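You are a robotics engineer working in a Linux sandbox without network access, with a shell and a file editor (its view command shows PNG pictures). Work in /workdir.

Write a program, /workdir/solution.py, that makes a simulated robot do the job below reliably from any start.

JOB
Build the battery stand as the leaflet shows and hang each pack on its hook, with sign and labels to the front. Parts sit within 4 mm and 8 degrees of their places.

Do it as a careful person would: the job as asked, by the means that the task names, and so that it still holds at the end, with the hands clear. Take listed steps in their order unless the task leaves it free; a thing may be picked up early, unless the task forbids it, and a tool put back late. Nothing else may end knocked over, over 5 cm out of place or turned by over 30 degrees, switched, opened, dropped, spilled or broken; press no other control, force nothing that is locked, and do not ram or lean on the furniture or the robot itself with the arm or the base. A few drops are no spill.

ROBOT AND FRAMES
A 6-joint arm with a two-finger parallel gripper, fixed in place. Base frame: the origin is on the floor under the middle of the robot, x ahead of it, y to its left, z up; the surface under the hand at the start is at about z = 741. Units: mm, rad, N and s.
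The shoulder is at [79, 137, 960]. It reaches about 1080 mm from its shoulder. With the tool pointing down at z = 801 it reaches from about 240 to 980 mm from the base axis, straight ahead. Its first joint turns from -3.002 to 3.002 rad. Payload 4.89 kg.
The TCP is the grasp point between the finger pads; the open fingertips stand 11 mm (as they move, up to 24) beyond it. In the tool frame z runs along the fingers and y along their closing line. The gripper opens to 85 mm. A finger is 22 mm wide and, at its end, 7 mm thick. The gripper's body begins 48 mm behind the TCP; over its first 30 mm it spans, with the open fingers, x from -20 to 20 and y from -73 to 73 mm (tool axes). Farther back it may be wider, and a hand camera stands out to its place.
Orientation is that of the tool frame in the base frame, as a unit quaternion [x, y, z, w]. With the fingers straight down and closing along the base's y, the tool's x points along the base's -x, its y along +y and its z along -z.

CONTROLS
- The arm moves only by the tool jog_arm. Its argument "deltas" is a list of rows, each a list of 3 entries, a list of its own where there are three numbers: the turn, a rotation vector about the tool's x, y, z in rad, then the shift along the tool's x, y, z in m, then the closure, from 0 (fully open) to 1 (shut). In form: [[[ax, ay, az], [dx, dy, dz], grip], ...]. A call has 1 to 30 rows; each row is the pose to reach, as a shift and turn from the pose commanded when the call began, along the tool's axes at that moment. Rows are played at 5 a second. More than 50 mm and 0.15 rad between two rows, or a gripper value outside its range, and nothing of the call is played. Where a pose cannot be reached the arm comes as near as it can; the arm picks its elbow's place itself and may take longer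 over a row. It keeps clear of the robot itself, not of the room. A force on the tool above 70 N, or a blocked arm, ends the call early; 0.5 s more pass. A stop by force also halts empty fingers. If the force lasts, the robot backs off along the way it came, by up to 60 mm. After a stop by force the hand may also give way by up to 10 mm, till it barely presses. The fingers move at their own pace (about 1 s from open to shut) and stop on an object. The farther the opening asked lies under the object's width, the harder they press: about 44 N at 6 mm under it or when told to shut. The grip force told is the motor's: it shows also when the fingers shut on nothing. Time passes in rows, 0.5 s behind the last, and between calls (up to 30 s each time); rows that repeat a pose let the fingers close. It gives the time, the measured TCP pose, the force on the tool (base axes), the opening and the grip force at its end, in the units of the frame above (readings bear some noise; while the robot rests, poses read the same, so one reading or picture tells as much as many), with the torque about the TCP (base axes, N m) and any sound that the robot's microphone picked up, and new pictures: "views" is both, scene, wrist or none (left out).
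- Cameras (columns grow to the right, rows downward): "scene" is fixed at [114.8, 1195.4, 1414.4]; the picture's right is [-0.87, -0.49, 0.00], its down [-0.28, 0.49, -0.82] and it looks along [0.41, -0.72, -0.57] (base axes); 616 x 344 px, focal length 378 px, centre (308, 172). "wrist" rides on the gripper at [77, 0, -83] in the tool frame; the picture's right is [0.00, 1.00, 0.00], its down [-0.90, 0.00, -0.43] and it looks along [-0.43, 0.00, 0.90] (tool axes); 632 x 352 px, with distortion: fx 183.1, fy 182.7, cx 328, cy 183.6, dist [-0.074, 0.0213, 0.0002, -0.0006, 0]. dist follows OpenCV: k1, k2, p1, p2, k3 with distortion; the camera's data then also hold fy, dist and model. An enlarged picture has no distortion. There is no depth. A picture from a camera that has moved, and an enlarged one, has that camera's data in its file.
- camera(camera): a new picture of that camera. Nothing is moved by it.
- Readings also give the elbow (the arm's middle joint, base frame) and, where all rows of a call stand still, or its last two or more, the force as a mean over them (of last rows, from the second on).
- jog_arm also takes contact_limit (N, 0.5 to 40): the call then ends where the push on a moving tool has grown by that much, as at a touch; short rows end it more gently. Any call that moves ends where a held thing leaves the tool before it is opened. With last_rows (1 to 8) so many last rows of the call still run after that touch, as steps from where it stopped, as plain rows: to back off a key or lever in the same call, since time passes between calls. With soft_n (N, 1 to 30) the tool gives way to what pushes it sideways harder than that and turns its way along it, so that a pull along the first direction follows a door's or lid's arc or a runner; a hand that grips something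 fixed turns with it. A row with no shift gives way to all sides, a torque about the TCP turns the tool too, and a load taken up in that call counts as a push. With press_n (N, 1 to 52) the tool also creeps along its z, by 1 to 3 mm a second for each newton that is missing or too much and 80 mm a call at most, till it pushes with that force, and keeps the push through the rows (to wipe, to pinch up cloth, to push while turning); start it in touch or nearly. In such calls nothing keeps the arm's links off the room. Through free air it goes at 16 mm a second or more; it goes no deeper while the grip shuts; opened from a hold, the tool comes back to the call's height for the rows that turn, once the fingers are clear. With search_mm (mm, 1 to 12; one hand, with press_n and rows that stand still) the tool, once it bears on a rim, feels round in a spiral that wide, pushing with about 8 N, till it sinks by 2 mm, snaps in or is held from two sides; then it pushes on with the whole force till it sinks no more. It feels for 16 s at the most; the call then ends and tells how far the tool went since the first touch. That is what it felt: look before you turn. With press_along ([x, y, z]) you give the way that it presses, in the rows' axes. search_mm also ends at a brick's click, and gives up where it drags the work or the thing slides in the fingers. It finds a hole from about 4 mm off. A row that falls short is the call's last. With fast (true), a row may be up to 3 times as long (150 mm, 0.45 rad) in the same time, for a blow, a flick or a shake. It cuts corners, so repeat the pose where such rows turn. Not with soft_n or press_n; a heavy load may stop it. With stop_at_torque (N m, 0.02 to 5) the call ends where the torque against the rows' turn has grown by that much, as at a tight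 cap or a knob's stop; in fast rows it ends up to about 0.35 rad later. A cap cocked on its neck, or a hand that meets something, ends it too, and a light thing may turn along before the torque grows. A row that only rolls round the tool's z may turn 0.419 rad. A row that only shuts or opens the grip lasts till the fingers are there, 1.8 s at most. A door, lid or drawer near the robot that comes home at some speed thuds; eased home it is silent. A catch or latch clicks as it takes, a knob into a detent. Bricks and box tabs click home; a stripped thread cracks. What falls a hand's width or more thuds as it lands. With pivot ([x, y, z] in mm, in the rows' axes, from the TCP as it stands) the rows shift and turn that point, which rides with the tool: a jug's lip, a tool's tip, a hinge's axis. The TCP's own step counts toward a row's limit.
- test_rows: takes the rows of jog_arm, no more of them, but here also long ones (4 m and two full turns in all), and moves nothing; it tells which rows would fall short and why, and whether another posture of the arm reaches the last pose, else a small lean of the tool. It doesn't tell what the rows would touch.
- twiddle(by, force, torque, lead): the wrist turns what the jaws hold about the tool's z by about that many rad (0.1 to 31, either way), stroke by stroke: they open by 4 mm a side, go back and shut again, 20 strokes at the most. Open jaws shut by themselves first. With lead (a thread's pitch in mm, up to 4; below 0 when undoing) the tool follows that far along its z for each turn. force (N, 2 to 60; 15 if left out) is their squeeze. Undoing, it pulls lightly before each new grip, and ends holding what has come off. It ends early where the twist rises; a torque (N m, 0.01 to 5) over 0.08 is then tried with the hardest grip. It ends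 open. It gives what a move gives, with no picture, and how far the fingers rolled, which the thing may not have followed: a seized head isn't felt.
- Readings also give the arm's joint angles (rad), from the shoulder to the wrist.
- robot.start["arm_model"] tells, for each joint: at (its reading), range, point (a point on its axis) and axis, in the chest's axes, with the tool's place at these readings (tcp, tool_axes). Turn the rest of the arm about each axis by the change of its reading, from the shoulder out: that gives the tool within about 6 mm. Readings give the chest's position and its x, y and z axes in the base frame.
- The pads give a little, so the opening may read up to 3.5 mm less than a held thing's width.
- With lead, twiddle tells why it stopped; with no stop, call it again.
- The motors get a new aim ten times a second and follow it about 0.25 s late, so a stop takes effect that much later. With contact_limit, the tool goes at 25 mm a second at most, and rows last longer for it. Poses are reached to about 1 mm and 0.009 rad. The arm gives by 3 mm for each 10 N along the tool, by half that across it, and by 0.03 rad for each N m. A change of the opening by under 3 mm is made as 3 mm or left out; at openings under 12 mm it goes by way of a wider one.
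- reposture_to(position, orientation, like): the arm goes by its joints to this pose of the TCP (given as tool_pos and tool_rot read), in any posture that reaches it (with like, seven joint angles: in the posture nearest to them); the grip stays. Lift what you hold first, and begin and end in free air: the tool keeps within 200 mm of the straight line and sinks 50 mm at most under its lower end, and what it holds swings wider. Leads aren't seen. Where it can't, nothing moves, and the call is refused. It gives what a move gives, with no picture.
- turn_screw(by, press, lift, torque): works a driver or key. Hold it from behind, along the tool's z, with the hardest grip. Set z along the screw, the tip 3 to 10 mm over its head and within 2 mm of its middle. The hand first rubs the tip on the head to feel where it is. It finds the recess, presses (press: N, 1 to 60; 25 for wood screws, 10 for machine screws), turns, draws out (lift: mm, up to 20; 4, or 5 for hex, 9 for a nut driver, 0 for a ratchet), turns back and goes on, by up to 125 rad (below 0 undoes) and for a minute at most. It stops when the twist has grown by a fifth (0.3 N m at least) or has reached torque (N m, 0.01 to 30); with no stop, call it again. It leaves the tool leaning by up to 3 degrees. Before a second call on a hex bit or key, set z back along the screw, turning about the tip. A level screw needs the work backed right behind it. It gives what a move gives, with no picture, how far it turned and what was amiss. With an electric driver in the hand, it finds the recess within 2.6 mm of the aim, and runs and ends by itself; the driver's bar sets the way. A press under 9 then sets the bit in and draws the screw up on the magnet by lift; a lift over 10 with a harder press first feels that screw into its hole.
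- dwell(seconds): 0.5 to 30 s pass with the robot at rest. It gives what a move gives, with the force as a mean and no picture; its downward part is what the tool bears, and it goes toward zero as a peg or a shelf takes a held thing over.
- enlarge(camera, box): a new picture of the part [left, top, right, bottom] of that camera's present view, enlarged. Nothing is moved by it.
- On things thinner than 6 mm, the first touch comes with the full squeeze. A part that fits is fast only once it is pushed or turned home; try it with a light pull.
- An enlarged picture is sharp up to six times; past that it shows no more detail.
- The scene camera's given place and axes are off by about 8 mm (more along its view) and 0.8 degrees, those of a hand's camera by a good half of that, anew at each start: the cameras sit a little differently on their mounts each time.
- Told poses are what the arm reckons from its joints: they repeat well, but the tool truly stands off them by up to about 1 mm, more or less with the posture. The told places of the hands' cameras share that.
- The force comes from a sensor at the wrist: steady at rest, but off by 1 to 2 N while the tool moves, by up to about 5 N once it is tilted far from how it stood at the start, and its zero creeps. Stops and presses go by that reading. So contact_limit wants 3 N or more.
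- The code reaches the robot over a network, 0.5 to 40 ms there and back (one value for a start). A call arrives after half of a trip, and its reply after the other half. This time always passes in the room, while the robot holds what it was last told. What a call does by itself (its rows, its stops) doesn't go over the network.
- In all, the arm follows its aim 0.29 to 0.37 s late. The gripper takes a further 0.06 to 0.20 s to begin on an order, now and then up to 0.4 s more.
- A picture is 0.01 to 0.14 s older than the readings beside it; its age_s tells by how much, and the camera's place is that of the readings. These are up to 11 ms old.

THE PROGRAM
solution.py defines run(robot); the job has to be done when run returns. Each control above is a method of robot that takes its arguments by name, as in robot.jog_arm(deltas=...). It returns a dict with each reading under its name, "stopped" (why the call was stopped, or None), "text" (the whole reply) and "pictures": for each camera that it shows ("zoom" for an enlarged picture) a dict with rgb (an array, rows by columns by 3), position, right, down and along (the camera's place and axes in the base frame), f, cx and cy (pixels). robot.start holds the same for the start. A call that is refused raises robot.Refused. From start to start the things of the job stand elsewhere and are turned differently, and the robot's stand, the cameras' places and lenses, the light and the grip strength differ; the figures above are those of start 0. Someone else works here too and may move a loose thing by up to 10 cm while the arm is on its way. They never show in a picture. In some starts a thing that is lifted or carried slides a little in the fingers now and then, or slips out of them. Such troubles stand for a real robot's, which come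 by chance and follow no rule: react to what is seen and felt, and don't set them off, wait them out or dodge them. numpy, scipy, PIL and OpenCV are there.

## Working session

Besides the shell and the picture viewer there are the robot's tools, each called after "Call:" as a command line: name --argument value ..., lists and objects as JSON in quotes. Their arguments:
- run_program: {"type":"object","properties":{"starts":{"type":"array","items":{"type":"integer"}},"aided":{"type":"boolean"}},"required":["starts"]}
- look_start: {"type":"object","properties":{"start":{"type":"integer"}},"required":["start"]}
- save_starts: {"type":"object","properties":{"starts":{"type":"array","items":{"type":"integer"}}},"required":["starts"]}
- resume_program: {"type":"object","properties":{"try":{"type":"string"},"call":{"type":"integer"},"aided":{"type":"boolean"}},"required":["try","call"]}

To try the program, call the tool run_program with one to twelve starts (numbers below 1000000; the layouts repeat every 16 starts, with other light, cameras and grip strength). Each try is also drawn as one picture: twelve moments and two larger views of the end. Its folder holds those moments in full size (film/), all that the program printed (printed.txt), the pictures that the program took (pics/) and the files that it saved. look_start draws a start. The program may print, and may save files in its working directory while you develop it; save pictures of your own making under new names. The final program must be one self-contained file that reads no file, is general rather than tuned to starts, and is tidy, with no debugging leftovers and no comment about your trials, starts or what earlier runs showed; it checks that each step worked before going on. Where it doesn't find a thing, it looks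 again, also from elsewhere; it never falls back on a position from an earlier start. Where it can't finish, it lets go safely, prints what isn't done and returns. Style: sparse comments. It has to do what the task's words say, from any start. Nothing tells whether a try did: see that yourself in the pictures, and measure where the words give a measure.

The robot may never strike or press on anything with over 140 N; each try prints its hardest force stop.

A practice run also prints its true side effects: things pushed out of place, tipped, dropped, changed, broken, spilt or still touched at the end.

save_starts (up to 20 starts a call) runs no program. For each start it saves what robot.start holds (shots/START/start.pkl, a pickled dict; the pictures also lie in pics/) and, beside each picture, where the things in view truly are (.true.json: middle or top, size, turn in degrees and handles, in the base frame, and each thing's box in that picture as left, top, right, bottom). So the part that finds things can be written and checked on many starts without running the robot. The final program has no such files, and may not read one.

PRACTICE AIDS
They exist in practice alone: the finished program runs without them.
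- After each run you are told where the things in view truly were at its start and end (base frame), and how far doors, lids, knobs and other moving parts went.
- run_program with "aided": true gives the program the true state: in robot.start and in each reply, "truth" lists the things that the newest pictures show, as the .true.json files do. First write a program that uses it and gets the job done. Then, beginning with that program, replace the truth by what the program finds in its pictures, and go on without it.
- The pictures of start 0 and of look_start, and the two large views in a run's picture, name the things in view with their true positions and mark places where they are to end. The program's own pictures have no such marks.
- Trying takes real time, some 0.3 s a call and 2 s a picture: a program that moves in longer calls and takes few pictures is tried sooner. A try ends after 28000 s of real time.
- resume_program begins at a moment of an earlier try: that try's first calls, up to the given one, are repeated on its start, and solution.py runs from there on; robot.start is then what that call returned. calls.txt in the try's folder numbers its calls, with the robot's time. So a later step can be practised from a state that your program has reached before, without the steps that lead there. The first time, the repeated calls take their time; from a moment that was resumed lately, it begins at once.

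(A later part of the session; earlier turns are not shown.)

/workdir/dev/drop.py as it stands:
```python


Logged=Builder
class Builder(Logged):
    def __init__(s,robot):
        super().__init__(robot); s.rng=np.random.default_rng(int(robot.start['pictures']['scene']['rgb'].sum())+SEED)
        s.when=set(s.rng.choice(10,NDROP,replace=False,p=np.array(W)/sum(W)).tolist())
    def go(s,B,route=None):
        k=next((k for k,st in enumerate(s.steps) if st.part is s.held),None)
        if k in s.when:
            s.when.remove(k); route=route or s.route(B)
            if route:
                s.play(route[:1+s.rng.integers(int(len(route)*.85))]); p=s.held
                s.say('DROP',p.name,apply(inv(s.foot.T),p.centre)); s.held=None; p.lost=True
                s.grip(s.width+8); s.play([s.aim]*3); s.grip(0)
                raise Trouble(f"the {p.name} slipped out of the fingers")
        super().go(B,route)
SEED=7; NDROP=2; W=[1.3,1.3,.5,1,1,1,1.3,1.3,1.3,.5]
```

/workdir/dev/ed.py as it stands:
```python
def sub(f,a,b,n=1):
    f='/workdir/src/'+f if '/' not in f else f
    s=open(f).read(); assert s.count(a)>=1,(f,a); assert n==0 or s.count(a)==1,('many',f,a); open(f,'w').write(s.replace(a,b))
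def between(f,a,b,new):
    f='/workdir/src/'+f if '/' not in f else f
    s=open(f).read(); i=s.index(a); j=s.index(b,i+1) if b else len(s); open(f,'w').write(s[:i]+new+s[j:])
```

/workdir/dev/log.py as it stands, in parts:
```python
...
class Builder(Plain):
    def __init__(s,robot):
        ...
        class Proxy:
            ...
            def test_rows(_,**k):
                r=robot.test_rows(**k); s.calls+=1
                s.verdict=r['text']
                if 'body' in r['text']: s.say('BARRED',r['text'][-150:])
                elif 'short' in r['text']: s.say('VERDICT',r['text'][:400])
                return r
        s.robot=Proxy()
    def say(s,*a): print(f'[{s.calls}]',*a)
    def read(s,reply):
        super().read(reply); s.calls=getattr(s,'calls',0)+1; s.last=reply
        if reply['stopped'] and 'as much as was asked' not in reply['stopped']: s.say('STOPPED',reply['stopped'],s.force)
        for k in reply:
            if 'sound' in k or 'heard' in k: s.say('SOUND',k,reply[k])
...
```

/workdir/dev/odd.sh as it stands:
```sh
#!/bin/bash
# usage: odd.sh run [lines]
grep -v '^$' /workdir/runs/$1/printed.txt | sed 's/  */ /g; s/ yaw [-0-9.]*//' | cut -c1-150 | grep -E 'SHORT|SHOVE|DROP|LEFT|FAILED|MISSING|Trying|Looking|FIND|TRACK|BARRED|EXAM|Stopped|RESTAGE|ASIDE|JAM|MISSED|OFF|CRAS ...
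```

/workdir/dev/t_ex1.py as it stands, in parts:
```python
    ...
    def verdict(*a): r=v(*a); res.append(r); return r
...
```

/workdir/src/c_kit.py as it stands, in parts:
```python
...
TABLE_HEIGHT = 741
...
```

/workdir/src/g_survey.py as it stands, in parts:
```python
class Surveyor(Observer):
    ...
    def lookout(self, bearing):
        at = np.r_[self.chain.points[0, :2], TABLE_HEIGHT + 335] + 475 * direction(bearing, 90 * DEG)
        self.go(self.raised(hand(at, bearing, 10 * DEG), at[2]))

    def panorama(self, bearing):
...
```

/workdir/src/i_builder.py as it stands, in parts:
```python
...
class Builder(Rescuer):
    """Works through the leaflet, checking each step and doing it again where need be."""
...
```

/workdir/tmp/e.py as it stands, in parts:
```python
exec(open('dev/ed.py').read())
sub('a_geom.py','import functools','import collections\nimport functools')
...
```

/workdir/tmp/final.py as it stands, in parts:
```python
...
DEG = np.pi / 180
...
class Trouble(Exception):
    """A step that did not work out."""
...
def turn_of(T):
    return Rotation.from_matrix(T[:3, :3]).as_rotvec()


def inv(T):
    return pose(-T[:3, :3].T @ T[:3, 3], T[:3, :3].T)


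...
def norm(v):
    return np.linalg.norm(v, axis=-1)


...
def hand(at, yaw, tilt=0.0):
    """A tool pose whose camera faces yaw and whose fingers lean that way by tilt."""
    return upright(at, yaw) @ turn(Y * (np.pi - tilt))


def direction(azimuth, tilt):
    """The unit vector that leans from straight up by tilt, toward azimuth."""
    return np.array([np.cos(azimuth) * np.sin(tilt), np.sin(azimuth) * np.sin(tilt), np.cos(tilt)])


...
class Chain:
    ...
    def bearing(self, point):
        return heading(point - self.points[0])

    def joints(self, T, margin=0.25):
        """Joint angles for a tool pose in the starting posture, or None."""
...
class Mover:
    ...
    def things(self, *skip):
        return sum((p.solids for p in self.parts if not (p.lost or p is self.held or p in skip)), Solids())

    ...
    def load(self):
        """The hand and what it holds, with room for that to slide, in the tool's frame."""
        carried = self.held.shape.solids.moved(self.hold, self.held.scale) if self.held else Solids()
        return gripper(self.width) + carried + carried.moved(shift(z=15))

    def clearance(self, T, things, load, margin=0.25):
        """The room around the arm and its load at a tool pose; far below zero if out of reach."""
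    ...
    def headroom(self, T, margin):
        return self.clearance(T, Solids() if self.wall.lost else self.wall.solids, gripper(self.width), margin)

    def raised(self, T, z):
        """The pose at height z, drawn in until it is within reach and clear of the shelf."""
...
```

Call:
run_program --starts '[40,42,44,57,60,61,63,64,65,66,67,68]' --aided true

```text
start 40: the program ran to its end; ended at 939 s after 645 calls; force stops 0; side effects: none; picture: runs/027_start40/film.png
truly, at the start (base frame, mm): stand foot middle [216.0, 609.0, 766.0], turned 51.0 degrees; forked post middle [61.0, 920.0, 832.0], turned -48.0 degrees; forked post middle [122.0, 850.0, 832.0], turned -48.0 degrees; cross bar middle [7.0, 810.0, 763.0], turned -48.0 degrees; header sign middle [50.0, 848.0, 782.0], turned -48.0 degrees; display hook middle [333.0, 478.0, 776.0], turned -53.0 degrees; battery pack middle [448.0, 473.0, 793.0], turned -53.0 degrees; display hook middle [376.0, 420.0, 776.0], turned -53.0 degrees; battery pack middle [491.0, 415.0, 793.0], turned -53.0 degrees; display hook middle [420.0, 362.0, 776.0], turned -53.0 degrees; battery pack middle [405.0, 531.0, 793.0], turned -53.0 degrees
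truly, at the end (base frame, mm): stand foot middle [215.0, 609.0, 766.0], turned 51.0 degrees; forked post middle [136.0, 554.0, 835.0], turned 51.0 degrees; forked post middle [253.0, 698.0, 835.0], turned -129.0 degrees; cross bar middle [195.0, 625.0, 894.0], turned -129.0 degrees; header sign middle [196.0, 625.0, 933.0], turned 51.0 degrees; display hook middle [180.0, 568.0, 894.0], turned 51.0 degrees; battery pack middle [184.0, 565.0, 853.0], turned 51.0 degrees; display hook middle [213.0, 609.0, 894.0], turned 51.0 degrees; battery pack middle [216.0, 606.0, 853.0], turned 51.0 degrees; display hook middle [248.0, 651.0, 894.0], turned 51.0 degrees; battery pack middle [252.0, 649.0, 853.0], turned 52.0 degrees; hook and battery board middle [406.0, 442.0, 762.0], turned -53.0 degrees

start 42: the program ran to its end; ended at 1274 s after 853 calls; force stops 0; side effects: none; picture: runs/027_start42/film.png
truly, at the start (base frame, mm): stand foot middle [483.0, 360.0, 773.0], turned -41.0 degrees; forked post middle [542.0, 703.0, 840.0], turned -94.0 degrees; forked post middle [536.0, 608.0, 840.0], turned -94.0 degrees; cross bar middle [423.0, 663.0, 769.0], turned -94.0 degrees; header sign middle [482.0, 660.0, 789.0], turned -94.0 degrees; display hook middle [489.0, 167.0, 783.0], turned -92.0 degrees; battery pack middle [579.0, 90.0, 800.0], turned -92.0 degrees; display hook middle [487.0, 93.0, 783.0], turned -92.0 degrees; battery pack middle [577.0, 16.0, 800.0], turned -92.0 degrees; display hook middle [485.0, 18.0, 783.0], turned -92.0 degrees; battery pack middle [581.0, 165.0, 800.0], turned -92.0 degrees; hook and battery board middle [527.0, 92.0, 769.0], turned -92.0 degrees
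truly, at the end (base frame, mm): stand foot middle [483.0, 360.0, 773.0], turned -41.0 degrees; forked post middle [573.0, 319.0, 844.0], turned 139.0 degrees; forked post middle [429.0, 444.0, 844.0], turned -41.0 degrees; cross bar middle [501.0, 380.0, 904.0], turned 139.0 degrees; header sign middle [500.0, 379.0, 944.0], turned -41.0 degrees; display hook middle [443.0, 397.0, 904.0], turned -41.0 degrees; battery pack middle [441.0, 395.0, 862.0], turned -40.0 degrees; display hook middle [484.0, 361.0, 904.0], turned -41.0 degrees; battery pack middle [482.0, 358.0, 862.0], turned -42.0 degrees; display hook middle [526.0, 325.0, 904.0], turned -41.0 degrees; battery pack middle [523.0, 322.0, 862.0], turned -42.0 degrees; hook and battery board middle [526.0, 92.0, 769.0], turned -92.0 degrees

start 44: the program ran to its end; ended at 1805 s after 1031 calls; force stops 0; side effects: none; picture: runs/027_start44/film.png
truly, at the start (base frame, mm): stand foot middle [543.0, 322.0, 761.0], turned 83.0 degrees; forked post middle [655.0, 648.0, 832.0], turned -91.0 degrees; forked post middle [653.0, 548.0, 832.0], turned -91.0 degrees; cross bar middle [532.0, 600.0, 758.0], turned -91.0 degrees; header sign middle [594.0, 599.0, 778.0], turned -91.0 degrees; display hook middle [546.0, 89.0, 772.0], turned -87.0 degrees; battery pack middle [647.0, 17.0, 790.0], turned -87.0 degrees; display hook middle [551.0, 11.0, 772.0], turned -87.0 degrees; battery pack middle [652.0, -61.0, 790.0], turned -87.0 degrees; display hook middle [556.0, -67.0, 772.0], turned -87.0 degrees; battery pack middle [642.0, 95.0, 790.0], turned -87.0 degrees; hook and battery board middle [592.0, 13.0, 757.0], turned -87.0 degrees
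truly, at the end (base frame, mm): stand foot middle [543.0, 322.0, 761.0], turned 83.0 degrees; forked post middle [502.0, 226.0, 836.0], turned -97.0 degrees; forked post middle [526.0, 425.0, 836.0], turned -97.0 degrees; cross bar middle [515.0, 326.0, 899.0], turned -97.0 degrees; header sign middle [516.0, 325.0, 941.0], turned 83.0 degrees; display hook middle [534.0, 265.0, 899.0], turned 83.0 degrees; battery pack middle [538.0, 265.0, 855.0], turned 83.0 degrees; display hook middle [541.0, 323.0, 899.0], turned 83.0 degrees; battery pack middle [546.0, 323.0, 855.0], turned 83.0 degrees; display hook middle [548.0, 380.0, 899.0], turned 83.0 degrees; battery pack middle [553.0, 379.0, 855.0], turned 82.0 degrees; hook and battery board middle [590.0, 13.0, 757.0], turned -86.0 degrees

start 57: the program ran to its end; ended at 33 s after 2 calls; force stops 0; side effects: none; picture: runs/027_start57/film.png
truly, at the start (base frame, mm): stand foot middle [470.0, -357.0, 770.0], turned -122.0 degrees; forked post middle [788.0, -197.0, 836.0], turned -134.0 degrees; forked post middle [723.0, -264.0, 836.0], turned -134.0 degrees; cross bar middle [673.0, -152.0, 767.0], turned -134.0 degrees; header sign middle [715.0, -192.0, 786.0], turned -134.0 degrees; display hook middle [341.0, -505.0, 780.0], turned -136.0 degrees; battery pack middle [351.0, -620.0, 797.0], turned -136.0 degrees; display hook middle [288.0, -556.0, 780.0], turned -136.0 degrees; battery pack middle [299.0, -671.0, 797.0], turned -136.0 degrees; display hook middle [236.0, -607.0, 780.0], turned -136.0 degrees; battery pack middle [403.0, -569.0, 797.0], turned -136.0 degrees; hook and battery board middle [315.0, -584.0, 766.0], turned -136.0 degrees
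truly, at the end (base frame, mm): stand foot middle [470.0, -357.0, 770.0], turned -122.0 degrees; forked post middle [788.0, -197.0, 836.0], turned -134.0 degrees; forked post middle [723.0, -264.0, 836.0], turned -134.0 degrees; cross bar middle [673.0, -152.0, 767.0], turned -134.0 degrees; header sign middle [715.0, -192.0, 786.0], turned -134.0 degrees; display hook middle [341.0, -505.0, 780.0], turned -136.0 degrees; battery pack middle [351.0, -620.0, 797.0], turned -136.0 degrees; display hook middle [288.0, -556.0, 780.0], turned -136.0 degrees; battery pack middle [299.0, -671.0, 797.0], turned -136.0 degrees; display hook middle [236.0, -607.0, 780.0], turned -136.0 degrees; battery pack middle [403.0, -569.0, 797.0], turned -136.0 degrees

start 60: the program ran to its end; ended at 1222 s after 728 calls; force stops 0; side effects: none; picture: runs/027_start60/film.png
truly, at the start (base frame, mm): stand foot middle [543.0, 322.0, 761.0], turned 83.0 degrees; forked post middle [655.0, 648.0, 832.0], turned -91.0 degrees; forked post middle [653.0, 548.0, 832.0], turned -91.0 degrees; cross bar middle [532.0, 600.0, 758.0], turned -91.0 degrees; header sign middle [594.0, 599.0, 778.0], turned -91.0 degrees; display hook middle [546.0, 89.0, 772.0], turned -87.0 degrees; battery pack middle [647.0, 17.0, 790.0], turned -87.0 degrees; display hook middle [551.0, 11.0, 772.0], turned -87.0 degrees; battery pack middle [652.0, -61.0, 790.0], turned -87.0 degrees; display hook middle [556.0, -67.0, 772.0], turned -87.0 degrees; battery pack middle [642.0, 95.0, 790.0], turned -87.0 degrees
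truly, at the end (base frame, mm): stand foot middle [542.0, 322.0, 761.0], turned 83.0 degrees; forked post middle [501.0, 227.0, 836.0], turned -97.0 degrees; forked post middle [526.0, 425.0, 836.0], turned -97.0 degrees; cross bar middle [514.0, 325.0, 899.0], turned -97.0 degrees; header sign middle [515.0, 325.0, 941.0], turned 83.0 degrees; display hook middle [533.0, 265.0, 899.0], turned 83.0 degrees; battery pack middle [538.0, 265.0, 855.0], turned 83.0 degrees; display hook middle [540.0, 321.0, 899.0], turned 83.0 degrees; battery pack middle [545.0, 321.0, 855.0], turned 84.0 degrees; display hook middle [547.0, 379.0, 899.0], turned 83.0 degrees; battery pack middle [552.0, 379.0, 855.0], turned 83.0 degrees; hook and battery board middle [589.0, 14.0, 757.0], turned -87.0 degrees

start 61: the program ran to its end; ended at 1239 s after 758 calls; force stops 0; side effects: none; picture: runs/027_start61/film.png
truly, at the start (base frame, mm): stand foot middle [617.0, 316.0, 754.0], turned 176.0 degrees; forked post middle [702.0, 611.0, 820.0], turned -106.0 degrees; forked post middle [675.0, 520.0, 820.0], turned -106.0 degrees; cross bar middle [592.0, 558.0, 751.0], turned 69.0 degrees; header sign middle [634.0, 581.0, 770.0], turned -106.0 degrees; display hook middle [544.0, 112.0, 764.0], turned -99.0 degrees; battery pack middle [622.0, 26.0, 781.0], turned -99.0 degrees; display hook middle [533.0, 40.0, 764.0], turned -99.0 degrees; battery pack middle [611.0, -47.0, 781.0], turned -99.0 degrees; display hook middle [521.0, -32.0, 764.0], turned -99.0 degrees; battery pack middle [634.0, 98.0, 781.0], turned -99.0 degrees; hook and battery board middle [571.0, 34.0, 750.0], turned -99.0 degrees
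truly, at the end (base frame, mm): stand foot middle [617.0, 316.0, 754.0], turned 176.0 degrees; forked post middle [709.0, 282.0, 824.0], turned 176.0 degrees; forked post middle [521.0, 295.0, 824.0], turned 176.0 degrees; cross bar middle [615.0, 289.0, 883.0], turned -4.0 degrees; header sign middle [615.0, 290.0, 923.0], turned 176.0 degrees; display hook middle [670.0, 310.0, 884.0], turned 176.0 degrees; battery pack middle [671.0, 314.0, 842.0], turned 176.0 degrees; display hook middle [616.0, 314.0, 884.0], turned 176.0 degrees; battery pack middle [617.0, 319.0, 842.0], turned 176.0 degrees; display hook middle [562.0, 318.0, 884.0], turned 176.0 degrees; battery pack middle [562.0, 322.0, 842.0], turned 176.0 degrees

start 63: the program ran to its end; ended at 1067 s after 690 calls; force stops 0; side effects: none; picture: runs/027_start63/film.png
truly, at the start (base frame, mm): stand foot middle [436.0, 507.0, 765.0], turned 167.0 degrees; forked post middle [545.0, 809.0, 834.0], turned -84.0 degrees; forked post middle [555.0, 712.0, 834.0], turned -84.0 degrees; cross bar middle [432.0, 748.0, 761.0], turned -84.0 degrees; header sign middle [492.0, 755.0, 781.0], turned -84.0 degrees; display hook middle [509.0, 276.0, 775.0], turned -92.0 degrees; battery pack middle [600.0, 197.0, 793.0], turned -92.0 degrees; display hook middle [507.0, 200.0, 775.0], turned -92.0 degrees; battery pack middle [598.0, 121.0, 793.0], turned -92.0 degrees; display hook middle [504.0, 124.0, 775.0], turned -92.0 degrees; battery pack middle [603.0, 273.0, 793.0], turned -92.0 degrees; hook and battery board middle [547.0, 199.0, 761.0], turned -92.0 degrees
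truly, at the end (base frame, mm): stand foot middle [436.0, 507.0, 765.0], turned 167.0 degrees; forked post middle [525.0, 457.0, 838.0], turned 167.0 degrees; forked post middle [335.0, 502.0, 838.0], turned 167.0 degrees; cross bar middle [430.0, 481.0, 899.0], turned 167.0 degrees; header sign middle [431.0, 482.0, 940.0], turned 167.0 degrees; display hook middle [490.0, 493.0, 899.0], turned 167.0 degrees; battery pack middle [492.0, 497.0, 856.0], turned 167.0 degrees; display hook middle [435.0, 506.0, 900.0], turned 167.0 degrees; battery pack middle [437.0, 510.0, 856.0], turned 166.0 degrees; display hook middle [380.0, 519.0, 899.0], turned 167.0 degrees; battery pack middle [381.0, 522.0, 856.0], turned 167.0 degrees

start 64: the program ran to its end; ended at 1066 s after 692 calls; force stops 0; side effects: none; picture: runs/027_start64/film.png
truly, at the start (base frame, mm): stand foot middle [438.0, 508.0, 764.0], turned 0.0 degrees; forked post middle [547.0, 773.0, 831.0], turned -91.0 degrees; forked post middle [545.0, 679.0, 831.0], turned -91.0 degrees; cross bar middle [431.0, 728.0, 761.0], turned -91.0 degrees; header sign middle [489.0, 727.0, 780.0], turned -91.0 degrees; display hook middle [485.0, 250.0, 774.0], turned -86.0 degrees; battery pack middle [581.0, 183.0, 792.0], turned -86.0 degrees; display hook middle [491.0, 177.0, 774.0], turned -86.0 degrees; battery pack middle [587.0, 110.0, 792.0], turned -86.0 degrees; display hook middle [496.0, 103.0, 774.0], turned -86.0 degrees; battery pack middle [576.0, 257.0, 792.0], turned -86.0 degrees; hook and battery board middle [529.0, 180.0, 760.0], turned -86.0 degrees; frame parts board middle [489.0, 727.0, 758.0], turned -91.0 degrees
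truly, at the end (base frame, mm): stand foot middle [438.0, 508.0, 764.0], turned 0.0 degrees; forked post middle [344.0, 536.0, 835.0], turned 180.0 degrees; forked post middle [533.0, 535.0, 835.0], turned 180.0 degrees; cross bar middle [438.0, 535.0, 894.0], turned 180.0 degrees; header sign middle [437.0, 533.0, 934.0], turned 0.0 degrees; display hook middle [383.0, 510.0, 894.0], turned 0.0 degrees; battery pack middle [382.0, 505.0, 852.0], turned 0.0 degrees; display hook middle [438.0, 510.0, 894.0], turned 0.0 degrees; battery pack middle [439.0, 505.0, 852.0], turned -1.0 degrees; display hook middle [492.0, 509.0, 894.0], turned 0.0 degrees; battery pack middle [492.0, 505.0, 852.0], turned 0.0 degrees

start 65: the program ran to its end; ended at 1776 s after 1020 calls; force stops 0; side effects: none; picture: runs/027_start65/film.png
truly, at the start (base frame, mm): stand foot middle [496.0, 434.0, 760.0], turned -50.0 degrees; forked post middle [671.0, 748.0, 828.0], turned -101.0 degrees; forked post middle [652.0, 652.0, 828.0], turned -101.0 degrees; cross bar middle [545.0, 723.0, 756.0], turned -101.0 degrees; header sign middle [604.0, 711.0, 776.0], turned -101.0 degrees; display hook middle [540.0, 246.0, 770.0], turned -94.0 degrees; battery pack middle [629.0, 165.0, 788.0], turned -94.0 degrees; display hook middle [535.0, 170.0, 770.0], turned -94.0 degrees; battery pack middle [624.0, 89.0, 788.0], turned -94.0 degrees; display hook middle [530.0, 94.0, 770.0], turned -94.0 degrees; battery pack middle [633.0, 240.0, 788.0], turned -94.0 degrees; hook and battery board middle [575.0, 168.0, 756.0], turned -94.0 degrees
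truly, at the end (base frame, mm): stand foot middle [496.0, 434.0, 760.0], turned -50.0 degrees; forked post middle [580.0, 377.0, 832.0], turned -50.0 degrees; forked post middle [456.0, 527.0, 832.0], turned -50.0 degrees; cross bar middle [517.0, 451.0, 894.0], turned -50.0 degrees; header sign middle [516.0, 450.0, 935.0], turned -50.0 degrees; display hook middle [461.0, 478.0, 894.0], turned -50.0 degrees; battery pack middle [458.0, 474.0, 851.0], turned -50.0 degrees; display hook middle [497.0, 435.0, 894.0], turned -50.0 degrees; battery pack middle [493.0, 432.0, 851.0], turned -50.0 degrees; display hook middle [533.0, 391.0, 894.0], turned -50.0 degrees; battery pack middle [530.0, 388.0, 851.0], turned -51.0 degrees

start 66: the program ran to its end; ended at 1305 s after 785 calls; force stops 0; side effects: none; picture: runs/027_start66/film.png
truly, at the start (base frame, mm): stand foot middle [546.0, 248.0, 756.0], turned 132.0 degrees; forked post middle [690.0, 582.0, 826.0], turned -98.0 degrees; forked post middle [677.0, 484.0, 826.0], turned -98.0 degrees; cross bar middle [588.0, 397.0, 745.0], turned 175.0 degrees; header sign middle [625.0, 541.0, 773.0], turned -98.0 degrees; display hook middle [534.0, 35.0, 767.0], turned -88.0 degrees; battery pack middle [630.0, -39.0, 785.0], turned -88.0 degrees; display hook middle [536.0, -42.0, 767.0], turned -88.0 degrees; battery pack middle [632.0, -116.0, 785.0], turned -88.0 degrees; display hook middle [538.0, -118.0, 767.0], turned -88.0 degrees; battery pack middle [628.0, 38.0, 785.0], turned -88.0 degrees; hook and battery board middle [576.0, -41.0, 752.0], turned -88.0 degrees
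truly, at the end (base frame, mm): stand foot middle [546.0, 248.0, 756.0], turned 132.0 degrees; forked post middle [591.0, 156.0, 830.0], turned 132.0 degrees; forked post middle [459.0, 302.0, 830.0], turned -48.0 degrees; cross bar middle [526.0, 230.0, 892.0], turned 132.0 degrees; header sign middle [527.0, 230.0, 933.0], turned 132.0 degrees; display hook middle [583.0, 206.0, 892.0], turned 132.0 degrees; battery pack middle [586.0, 209.0, 848.0], turned 133.0 degrees; display hook middle [545.0, 248.0, 892.0], turned 132.0 degrees; battery pack middle [549.0, 251.0, 848.0], turned 132.0 degrees; display hook middle [507.0, 290.0, 892.0], turned 132.0 degrees; battery pack middle [510.0, 293.0, 848.0], turned 132.0 degrees

start 67: the program ran to its end; ended at 1077 s after 708 calls; force stops 0; side effects: none; picture: runs/027_start67/film.png
truly, at the start (base frame, mm): stand foot middle [565.0, 221.0, 754.0], turned 129.0 degrees; forked post middle [433.0, 560.0, 822.0], turned -47.0 degrees; forked post middle [498.0, 490.0, 822.0], turned -47.0 degrees; cross bar middle [379.0, 445.0, 751.0], turned -47.0 degrees; header sign middle [423.0, 486.0, 771.0], turned -47.0 degrees; display hook middle [731.0, 103.0, 765.0], turned -47.0 degrees; battery pack middle [850.0, 112.0, 782.0], turned -47.0 degrees; display hook middle [782.0, 49.0, 765.0], turned -47.0 degrees; battery pack middle [901.0, 57.0, 782.0], turned -47.0 degrees; display hook middle [833.0, -6.0, 765.0], turned -47.0 degrees; battery pack middle [799.0, 167.0, 782.0], turned -47.0 degrees; frame parts board middle [423.0, 486.0, 748.0], turned -47.0 degrees; stand leaflet middle [560.0, 668.0, 863.0], turned -49.0 degrees
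truly, at the end (base frame, mm): stand foot middle [565.0, 221.0, 754.0], turned 129.0 degrees; forked post middle [604.0, 128.0, 826.0], turned -51.0 degrees; forked post middle [482.0, 278.0, 826.0], turned 129.0 degrees; cross bar middle [544.0, 204.0, 887.0], turned -51.0 degrees; header sign middle [545.0, 204.0, 928.0], turned 129.0 degrees; display hook middle [598.0, 177.0, 887.0], turned 129.0 degrees; battery pack middle [601.0, 180.0, 844.0], turned 129.0 degrees; display hook middle [563.0, 221.0, 887.0], turned 129.0 degrees; battery pack middle [566.0, 223.0, 844.0], turned 129.0 degrees; display hook middle [528.0, 263.0, 887.0], turned 129.0 degrees; battery pack middle [532.0, 266.0, 844.0], turned 129.0 degrees; hook and battery board middle [811.0, 75.0, 751.0], turned -47.0 degrees

start 68: the program ran to its end; ended at 987 s after 659 calls; force stops 0; side effects: none; picture: runs/027_start68/film.png
truly, at the start (base frame, mm): stand foot middle [412.0, 454.0, 766.0], turned -58.0 degrees; forked post middle [262.0, 787.0, 836.0], turned -47.0 degrees; forked post middle [330.0, 714.0, 836.0], turned -47.0 degrees; cross bar middle [207.0, 668.0, 762.0], turned -47.0 degrees; header sign middle [252.0, 710.0, 783.0], turned -47.0 degrees; display hook middle [594.0, 304.0, 776.0], turned -44.0 degrees; battery pack middle [716.0, 319.0, 795.0], turned -44.0 degrees; display hook middle [650.0, 250.0, 776.0], turned -44.0 degrees; battery pack middle [772.0, 265.0, 795.0], turned -44.0 degrees; display hook middle [705.0, 196.0, 776.0], turned -44.0 degrees; battery pack middle [660.0, 373.0, 795.0], turned -44.0 degrees; frame parts board middle [252.0, 710.0, 759.0], turned -47.0 degrees
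truly, at the end (base frame, mm): stand foot middle [412.0, 454.0, 766.0], turned -58.0 degrees; forked post middle [490.0, 385.0, 840.0], turned -58.0 degrees; forked post middle [384.0, 553.0, 840.0], turned -58.0 degrees; cross bar middle [436.0, 469.0, 903.0], turned -58.0 degrees; header sign middle [435.0, 468.0, 945.0], turned -58.0 degrees; display hook middle [383.0, 504.0, 903.0], turned -58.0 degrees; battery pack middle [380.0, 502.0, 859.0], turned -57.0 degrees; display hook middle [414.0, 455.0, 903.0], turned -58.0 degrees; battery pack middle [410.0, 453.0, 859.0], turned -58.0 degrees; display hook middle [444.0, 406.0, 903.0], turned -58.0 degrees; battery pack middle [441.0, 404.0, 859.0], turned -58.0 degrees; hook and battery board middle [678.0, 280.0, 762.0], turned -44.0 degrees
```

```bash
cd /workdir; grep . runs/027_start57/printed.txt | cut -c1-400; cat runs/027_start57/calls.txt; grep -h -E 'VERDICT|SHORT' runs/027_*/printed.txt | cut -c1-250 | sort -k2 | uniq -f1 -c | sort -rn | head -8
```

```text
Looking again: there is no free way for the arm.
Looking again: there is no free way for the arm.
Stopped: there is no free way for the arm. Not done: everything.
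1 32.0 s jog_arm
2 32.9 s jog_arm
      4 [159] VERDICT would fall short: row 16, 17, 18, 19, 20, 21 (row 16: joint 6 at its end (1 is at the shoulder); short by 1.0 mm and 1.972 rad; another posture of the arm reaches the last pose)
      4 [119] VERDICT would fall short: row 15, 16, 17, 18, 19, 20 (row 15: joint 6 at its end (1 is at the shoulder); short by 1.0 mm and 2.286 rad; another posture of the arm reaches the last pose)
      2 [732] VERDICT would fall short: row 18, 19, 20, 21, 22, 23 (row 18: joint 6 at its end (1 is at the shoulder); short by 6.0 mm and 1.78 rad; another posture of the arm reaches the last pose)
      2 [670] VERDICT would fall short: row 16, 17, 18, 19, 20 (row 16: joint 6 at its end (1 is at the shoulder); short by 4.0 mm and 2.164 rad; another posture of the arm reaches the last pose)
      2 [662] VERDICT would fall short: row 14, 15, 16, 17, 18, 19, 20, 21, 22, 23, 24 (row 14: joint 6 at its end (1 is at the shoulder); short by 1.0 mm and 2.496 rad; another posture of the arm reaches the last pose)
      2 [658] VERDICT would fall short: row 17, 18 (row 17: joint 6 at its end (1 is at the shoulder); short by 5.0 mm and 1.134 rad; another posture of the arm reaches the last pose)
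      2 [624] VERDICT would fall short: row 15, 16, 17, 18, 19, 20, 21 (row 15: joint 6 at its end (1 is at the shoulder); short by 2.0 mm and 1.885 rad; another posture of the arm reaches the last pose)
      2 [576] VERDICT would fall short: row 17, 18, 19, 20, 21, 22, 23, 24, 25 (row 17: joint 6 at its end (1 is at the shoulder); short by 9.0 mm and 2.705 rad; another posture of the arm reaches the last pose)
```

View /workdir/runs/027_start57/film.png

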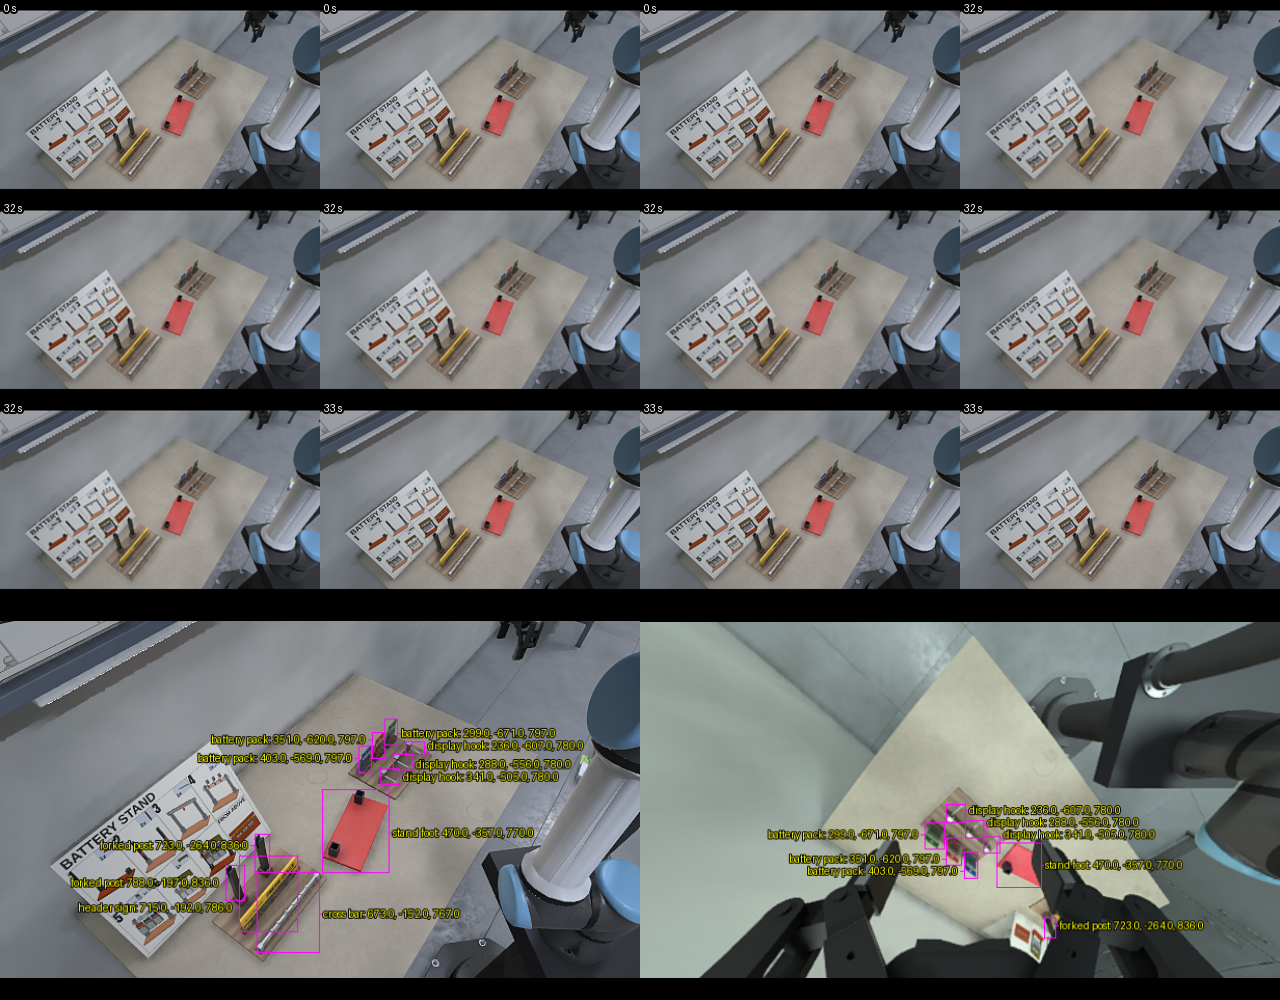

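Call:
save_starts --starts '[57]'

```text
shots/57: start.pkl, pics/000_scene.true.json, pics/000_wrist.true.json
```

```bash
cd /workdir && export OMP_NUM_THREADS=1; cat > dev/t_start.py <<'E'
exec(open('/workdir/dev/lib.py').read())
for n in sorted(map(int,os.listdir('/workdir/shots')),key=lambda n:(n%16,n)):
    if len(sys.argv)>1 and not eval(sys.argv[1]): continue
    S=pickle.load(open(f'/workdir/shots/{n}/start.pkl','rb'))
    B=Builder(type('R',(),dict(start=S,test_rows=lambda **k:dict(text=''))))
    print(n,B.tool[:3,3],B.chain.home,B.chain.points[0],B.chain.joints(B.tool,.1) is not None,round(B.clearance(B.tool,B.things(),B.load(),-.1)))
E
python dev/t_start.py 'n%16==9'; python - <<'E'
import pickle
S=pickle.load(open('/workdir/shots/57/start.pkl','rb')); print(S['arm_model'], S['tool_rot'])
E
```

```text
9 [ 223.2 -500.9  999.8] [-1.51  0.1   1.84  1.94  1.57 -1.51] [ 60.    0.  959.8] True 30
25 [ 498.  -309.7 1085. ] [-0.87  0.07  1.64  1.72  1.57 -0.87] [ 60.1   -0.09 960.  ] True 30
57 [  86.6 -570.5 1078.3] [-1.76  0.16  1.56  1.72  1.57 -1.76] [ 60.2    0.01 959.9 ] True 30
{'at': [-1.76121, 0.15987, 0.0, 1.56242, 1.72212, 1.5708, -1.76121], 'range': [[-2.96706, 2.96706], [-1.65806, 1.95477], [0.0, 0.0], [0.03491, 2.86234], [-1.15192, 4.76475], [-2.96706, 2.96706], [-3.05433, 3.05433]], 'point': [[60.0, 0.0, 0.0], [195.5, -26.1, 0.0], [195.5, -26.1, 0.0], [54.1, -67.8, 419.6], [-19.3, -448.3, 360.4], [105.5, -472.3, 360.4], [86.5, -570.5, 260.4]], 'axis': [[0.0, 0.0, 1.0], [0.9819, -0.1892, 0.0], [0.0, 0.0, 0.0], [0.9819, -0.1892, 0.0], [-0.9819, 0.1892, 0.0], [0.1892, 0.9819, 0.0002], [0.0, 0.0002, -1.0]], 'slides': [False, False, False, False, False, False, False], 'tcp': [86.5, -570.5, 118.3], 'tool_axes': [[-1.0, 0.0, 0.0], [0.0, 1.0, 0.0002], [0.0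, 0.0002, -1.0]]} [0.0, 1.0, 0.0, 0.0]
```

Call:
save_starts --starts '[200,201,202,203,204,205,206,207,208,209,210,211,212,213,214,215,216,217,218,219]'

```text
shots/200: start.pkl, pics/000_scene.true.json, pics/000_wrist.true.json
shots/201: start.pkl, pics/000_scene.true.json, pics/000_wrist.true.json
shots/202: start.pkl, pics/000_scene.true.json, pics/000_wrist.true.json
shots/203: start.pkl, pics/000_scene.true.json, pics/000_wrist.true.json
shots/204: start.pkl, pics/000_scene.true.json, pics/000_wrist.true.json
shots/205: start.pkl, pics/000_scene.true.json, pics/000_wrist.true.json
shots/206: start.pkl, pics/000_scene.true.json, pics/000_wrist.true.json
shots/207: start.pkl, pics/000_scene.true.json, pics/000_wrist.true.json
shots/208: start.pkl, pics/000_scene.true.json, pics/000_wrist.true.json
shots/209: start.pkl, pics/000_scene.true.json, pics/000_wrist.true.json
shots/210: start.pkl, pics/000_scene.true.json, pics/000_wrist.true.json
shots/211: start.pkl, pics/000_scene.true.json, pics/000_wrist.true.json
shots/212: start.pkl, pics/000_scene.true.json, pics/000_wrist.true.json
shots/213: start.pkl, pics/000_scene.true.json, pics/000_wrist.true.json
shots/214: start.pkl, pics/000_scene.true.json, pics/000_wrist.true.json
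shots/215: start.pkl, pics/000_scene.true.json, pics/000_wrist.true.json
shots/216: start.pkl, pics/000_scene.true.json, pics/000_wrist.true.json
shots/217: start.pkl, pics/000_scene.true.json, pics/000_wrist.true.json
shots/218: start.pkl, pics/000_scene.true.json, pics/000_wrist.true.json
shots/219: start.pkl, pics/000_scene.true.json, pics/000_wrist.true.json
```

Call:
save_starts --starts '[233,249,265,281,297,313,329,345,232,248,264,280,296,312,228,244,260,276,227,243]'

```text
shots/233: start.pkl, pics/000_scene.true.json, pics/000_wrist.true.json
shots/249: start.pkl, pics/000_scene.true.json, pics/000_wrist.true.json
shots/265: start.pkl, pics/000_scene.true.json, pics/000_wrist.true.json
shots/281: start.pkl, pics/000_scene.true.json, pics/000_wrist.true.json
shots/297: start.pkl, pics/000_scene.true.json, pics/000_wrist.true.json
shots/313: start.pkl, pics/000_scene.true.json, pics/000_wrist.true.json
shots/329: start.pkl, pics/000_scene.true.json, pics/000_wrist.true.json
shots/345: start.pkl, pics/000_scene.true.json, pics/000_wrist.true.json
shots/232: start.pkl, pics/000_scene.true.json, pics/000_wrist.true.json
shots/248: start.pkl, pics/000_scene.true.json, pics/000_wrist.true.json
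shots/264: start.pkl, pics/000_scene.true.json, pics/000_wrist.true.json
shots/280: start.pkl, pics/000_scene.true.json, pics/000_wrist.true.json
shots/296: start.pkl, pics/000_scene.true.json, pics/000_wrist.true.json
shots/312: start.pkl, pics/000_scene.true.json, pics/000_wrist.true.json
shots/228: start.pkl, pics/000_scene.true.json, pics/000_wrist.true.json
shots/244: start.pkl, pics/000_scene.true.json, pics/000_wrist.true.json
shots/260: start.pkl, pics/000_scene.true.json, pics/000_wrist.true.json
shots/276: start.pkl, pics/000_scene.true.json, pics/000_wrist.true.json
shots/227: start.pkl, pics/000_scene.true.json, pics/000_wrist.true.json
shots/243: start.pkl, pics/000_scene.true.json, pics/000_wrist.true.json
```

```bash
cd /workdir && export OMP_NUM_THREADS=1; python - <<'E'
exec(open('dev/ed.py').read())
sub('src/g_survey.py','''        at = np.r_[self.chain.points[0, :2], TABLE_HEIGHT + 335] + 475 * direction(bearing, 90 * DEG)
        self.go(self.raised(hand(at, bearing, 10 * DEG), at[2]))
''','''        """Goes to a high pose close to the robot, as near the bearing as the arm allows."""
        for angle in np.linspace(bearing, 0, 12):
            at = np.r_[self.chain.points[0, :2], TABLE_HEIGHT + 335] + 475 * direction(angle, 90 * DEG)
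            T = self.raised(hand(at, angle, 10 * DEG), at[2])
            route = self.headroom(T, 0.15) > 10 and self.route(T)
            if route:
                return self.go(T, route)
        raise Trouble("there is no free way for the arm")
''')
sub('/workdir/dev/log.py','''        return r
    def zoom(s,''','''        if not r and poses and norm(turn_of(inv(poses[-1])@s.tool))>.06: s.say('SHORT turn',norm(turn_of(inv(poses[-1])@s.tool)),s.verdict[:300])
        return r
    def zoom(s,''')
sub('/workdir/dev/log.py',"elif 'short' in r['text']:","elif 'short' in r['text'] and 'joint 6' not in r['text']:")
E
cat > dev/t_start.py <<'E'
exec(open('/workdir/dev/lib.py').read())
import json
out={}
for n in sorted(map(int,os.listdir('/workdir/shots')),key=lambda n:(n%16,n)):
    S=pickle.load(open(f'/workdir/shots/{n}/start.pkl','rb'))
    B=Builder(type('R',(),dict(start=S,test_rows=lambda **k:dict(text=''))))
    J=json.load(open(f'/workdir/shots/{n}/pics/000_scene.true.json')); J=J if isinstance(J,list) else next(v for v in J.values() if isinstance(v,list))
    f=np.array([t for t in J if t['name']=='stand foot'][0]['centre'])
    def go(T,route=None): B.aim=B.tool=T
    B.go=go; b=B.chain.bearing(B.tool[:3,3]); r=norm((B.tool[:3,3]-B.chain.points[0])[:2]); z=B.tool[2,3]
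    try: B.lookout(b); c=B.chain.bearing(B.tool[:3,3]); s='' if abs(b-c)<.01 else '>%.2f'%c
    except Trouble: s='FAIL'
    out.setdefault((n%16,round(B.chain.bearing(f),2)),[]).append('%.1f/%d/%d%s'%(b,r/10,z/10,s))
for k in out: print(k[0],k[1],*out[k])
E
python dev/t_start.py; grep -h VERDICT runs/027_*/printed.txt | grep -v 'joint 6' | cut -c1-200 | head -5;  grep -h VERDICT runs/027_*/printed.txt | grep -vc 'joint 6'
```

```text
0 0.93 0.1/56/109 0.0/42/99 0.4/50/101 1.5/46/100
1 0.78 -0.1/49/98 1.2/54/102 -0.1/50/106
2 0.47 -0.1/58/103 -0.4/40/107 0.1/50/101 0.1/50/102
3 0.41 1.2/57/102 -0.1/56/104 0.1/54/105 0.4/50/102 -0.1/37/100
4 0.91 1.0/41/106 0.4/48/105 -0.0/57/108 0.4/56/106 0.6/53/107 0.7/48/104 0.6/59/109
5 0.63 0.1/50/105 0.6/57/105 -0.4/37/102
6 0.34 1.0/56/99 0.1/53/109 -0.3/37/98
7 0.68 0.6/59/106 1.0/42/100 -0.1/41/101
8 1.32 1.3/61/104 1.6/55/102 2.1/54/99 0.8/52/105 1.4/53/106 1.3/51/99 1.5/53/101 1.8/48/106 1.4/48/109 1.5/44/107
9 -0.72 -1.3/52/99 -0.6/53/108 -1.5/57/107>-1.25 -0.5/54/104 -0.5/57/106 -1.0/55/105 -0.4/51/108 -1.4/59/103>-1.17 -0.6/44/101 -1.2/44/108 -0.2/50/102 -0.3/56/104 -0.3/47/109
10 0.7 0.2/46/110 1.2/42/101
10 0.71 0.8/50/103 0.7/39/108
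11 0.43 0.6/41/103 0.1/50/99 1.2/41/100 -0.3/49/104 1.0/42/105
12 0.59 0.4/49/104 0.2/48/107 0.8/52/104
13 0.52 1.1/56/103 -0.4/51/103 1.0/40/105 1.1/59/99
14 0.71 1.1/52/101 0.8/56/104 -0.2/40/101
15 0.93 0.6/42/101 0.5/58/100 0.2/50/101
[707] VERDICT would fall short: row 22 (row 22: joint 3 at its end (1 is at the shoulder); short by 6.0 mm and 4.468 rad; another posture of the arm reaches the last pose)
[876] VERDICT would fall short: row 20, 21 (row 20: joint 3 at its end (1 is at the shoulder); short by 9.0 mm and 3.962 rad; another posture of the arm reaches the last pose)
[207] VERDICT would fall short: row 16, 17, 18, 19, 20, 21 (row 16: joint 3 at its end (1 is at the shoulder); short by 2.0 mm and 2.304 rad; another posture of the arm reaches the last pose)
[77] VERDICT would fall short: row 15, 16, 17, 18, 19, 20 (row 15: joint 3, 6 at its end (1 is at the shoulder); short by 1.0 mm and 2.286 rad; another posture of the arm reaches the last pose)
[292] VERDICT would fall short: row 15, 16, 17, 18, 19, 20, 21, 22 (row 15: joint 3 at its end (1 is at the shoulder); short by 2.0 mm and 2.618 rad; another posture of the arm reaches the last pose)
6
```

```bash
cd /workdir && for s in 44 65; do echo "== $s"; bash dev/odd.sh 027_start$s 70 | grep -v -E 'SOUND|FIND|STOPPED' | sed -E 's/(EXAMINE [a-z ]+) \[[^]]*\] ([-0-9.]+) \[[^]]*\]\[[^]]*\]/\1 \2/' | cut -c1-110; done; sed -i '$d' dev/drop.py; echo 'SEED=9; NDROP=2; W=[1,1,.5,1.3,1.3,1.3,1.5,1.5,1.5,.5]' >> dev/drop.py; cat src/*.py dev/log.py dev/drop.py > solution.py; python -c "import solution"
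```

```text
== 44
[65] DROP post [250.9 -9. 227. ]
Trying again: the post slipped out of the fingers.
[95] EXAMINE post 0.46 ERR [-0.6 0.3 0.5] tilt 34.8/35
[104] EXAMINE post 0.16 ERR [-26.2 88. -57.8] tilt 89.9/35 BIG
[125] EXAMINE post 0.06 ERR [ 107.6 -145.5 46.4] tilt 16.6/0 BIG
[134] EXAMINE post 0.28 ERR [107.3 -56.2 52.7] tilt 88.2/0 BIG
[152] EXAMINE post 0.49 ERR [ 0.7 -0.1 0.4] tilt 34.8/35
[255] DROP cross bar [ 32.2 25.3 260.2]
Trying again: the cross bar slipped out of the fingers.
[278] EXAMINE cross bar 0.66 ERR [ 0.1 -1.2 0.4] tilt 88.4/90
[278] RESTAGE cross bar [ 0. -1. 0.] [ -47.2 -137.2 3.5]
[299] LEFT [-0. -1. 0.] [-22.2 -76.4 187.5]
[332] confirm post 0.41 FAILED ERR [0.3 0.4 0.7] tilt 0.1/0
[344] TRACK foot [0. 0. 0.][0. 0. 0.] ERR [-0. 0.6 1. ] tilt 0.0/0
Trying again: the blue pack slipped out of the fingers.
[682] EXAMINE blue pack 0.84 ERR [0. 1.6 0.2] tilt 90.4/90
[682] RESTAGE blue pack [-0. 1. -0.] [-36.5 91.5 5.8]
[706] LEFT [-0. -0. 1.] [-165.3 -222.8 39.7]
Trying again: the blue pack slipped out of the fingers.
[766] EXAMINE blue pack 0.84 ERR [-0.3 0.9 -0.3] tilt 89.6/90
[766] RESTAGE blue pack [0. 1. 0.] [11.6 96.9 5.1]
[792] LEFT [ 0. -0. 1.] [-165.8 -223.6 42.8]
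Trying again: the blue pack slipped out of the fingers.
[849] EXAMINE blue pack 0.87 ERR [ 0.5 1.2 -0.6] tilt 90.0/90
[849] RESTAGE blue pack [0. 1. 0.] [-60.1 89.8 5.4]
[875] LEFT [-0. -0. 1.] [-165.9 -222.3 42.9]
The stand is built and the packs hang on their hooks.
== 65
[185] DROP hook [-57.4 3.9 240.1]
Trying again: the hook slipped out of the fingers.
[205] EXAMINE hook 0.29 ERR [ -13.4 -103.4 -138.3] tilt 9.2/15 BIG
[225] EXAMINE hook 0.09 ERR [-106.3 220.6 -79.5] tilt 85.7/15 BIG
[235] EXAMINE hook 0.10 ERR [-236.1 115.3 -38.3] tilt 78.4/15 BIG
[255] EXAMINE hook 0.15 ERR [284.5 195.8 -84.6] tilt 17.5/15 BIG
[265] EXAMINE hook 0.22 ERR [ 100.9 44.8 -309.4] tilt 70.9/15 BIG
[284] EXAMINE hook 0.08 ERR [ 23.4 270. -223.1] tilt 15.3/15 BIG
[295] EXAMINE hook 0.05 ERR [ -31.7 -317.9 141.8] tilt 48.0/15 BIG
[315] EXAMINE hook 0.12 ERR [ -21.6 -129.1 83.1] tilt 89.4/1 BIG
[324] EXAMINE hook 0.11 ERR [-31.9 20. -91.6] tilt 82.4/1 BIG
Trying again: the hook is nowhere to be seen.
[340] EXAMINE hook 0.25 ERR [ -66.9 -118.9 27.5] tilt 93.5/15 BIG
[359] EXAMINE hook 0.09 ERR [-253.9 41.1 -121.6] tilt 8.6/15 BIG
[369] EXAMINE hook 0.10 ERR [-235.9 105. 78.6] tilt 132.3/15 BIG
[389] EXAMINE hook 0.19 ERR [167.8 226.5 138.2] tilt 90.9/15 BIG
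[398] EXAMINE hook 0.11 ERR [ -73.7 -230.7 284.5] tilt 152.5/15 BIG
[417] EXAMINE hook -0.00 ERR [ -15.8 -348.4 109.1] tilt 42.5/15 BIG
[428] EXAMINE hook 0.08 ERR [ -40. 257.7 -229.6] tilt 17.5/15 BIG
[448] EXAMINE hook 0.27 ERR [-97.8 -10.2 15.6] tilt 98.0/1 BIG
[458] EXAMINE hook -0.00 ERR [ 98.3 -7.4 -16.1] tilt 10.9/1 BIG
Trying again: the hook is nowhere to be seen.
[474] EXAMINE hook 0.50 ERR [0.6 0.1 0.8] tilt 14.8/15
[617] DROP orange pack [ 205.9 -110.6 267.6]
Trying again: the orange pack slipped out of the fingers.
[647] EXAMINE orange pack 0.77 ERR [-0.2 -0. -0.2] tilt 86.6/87
[647] RESTAGE orange pack [ 1. -0. 0.1] [162.9 -44.2 33.8]
[647] SHOVE orange pack
[665] TRACK board [0. 0. 0.][0. 0. 0.] ERR [-0.8 -0.6 -0.5] tilt 0.0/0
[665] LEFT [ 1. -0. 0.1] [197.1 -97. 33.8]
[680] EXAMINE orange pack 0.96 ERR [-0.3 0.6 -0.6] tilt 90.2/90
[680] RESTAGE orange pack [ 0. 1. -0.] [ 166.6 -125. 8.5]
[703] LEFT [0. 1. 0.] [473.8 173.8 8.7]
[716] RESTAGE orange pack [-0. 1. 0.] [473.2 173.8 8.3]
[741] LEFT [ 0. -0. 1.] [473.2 173.2 45.2]
The stand is built and the packs hang on their hooks.
```

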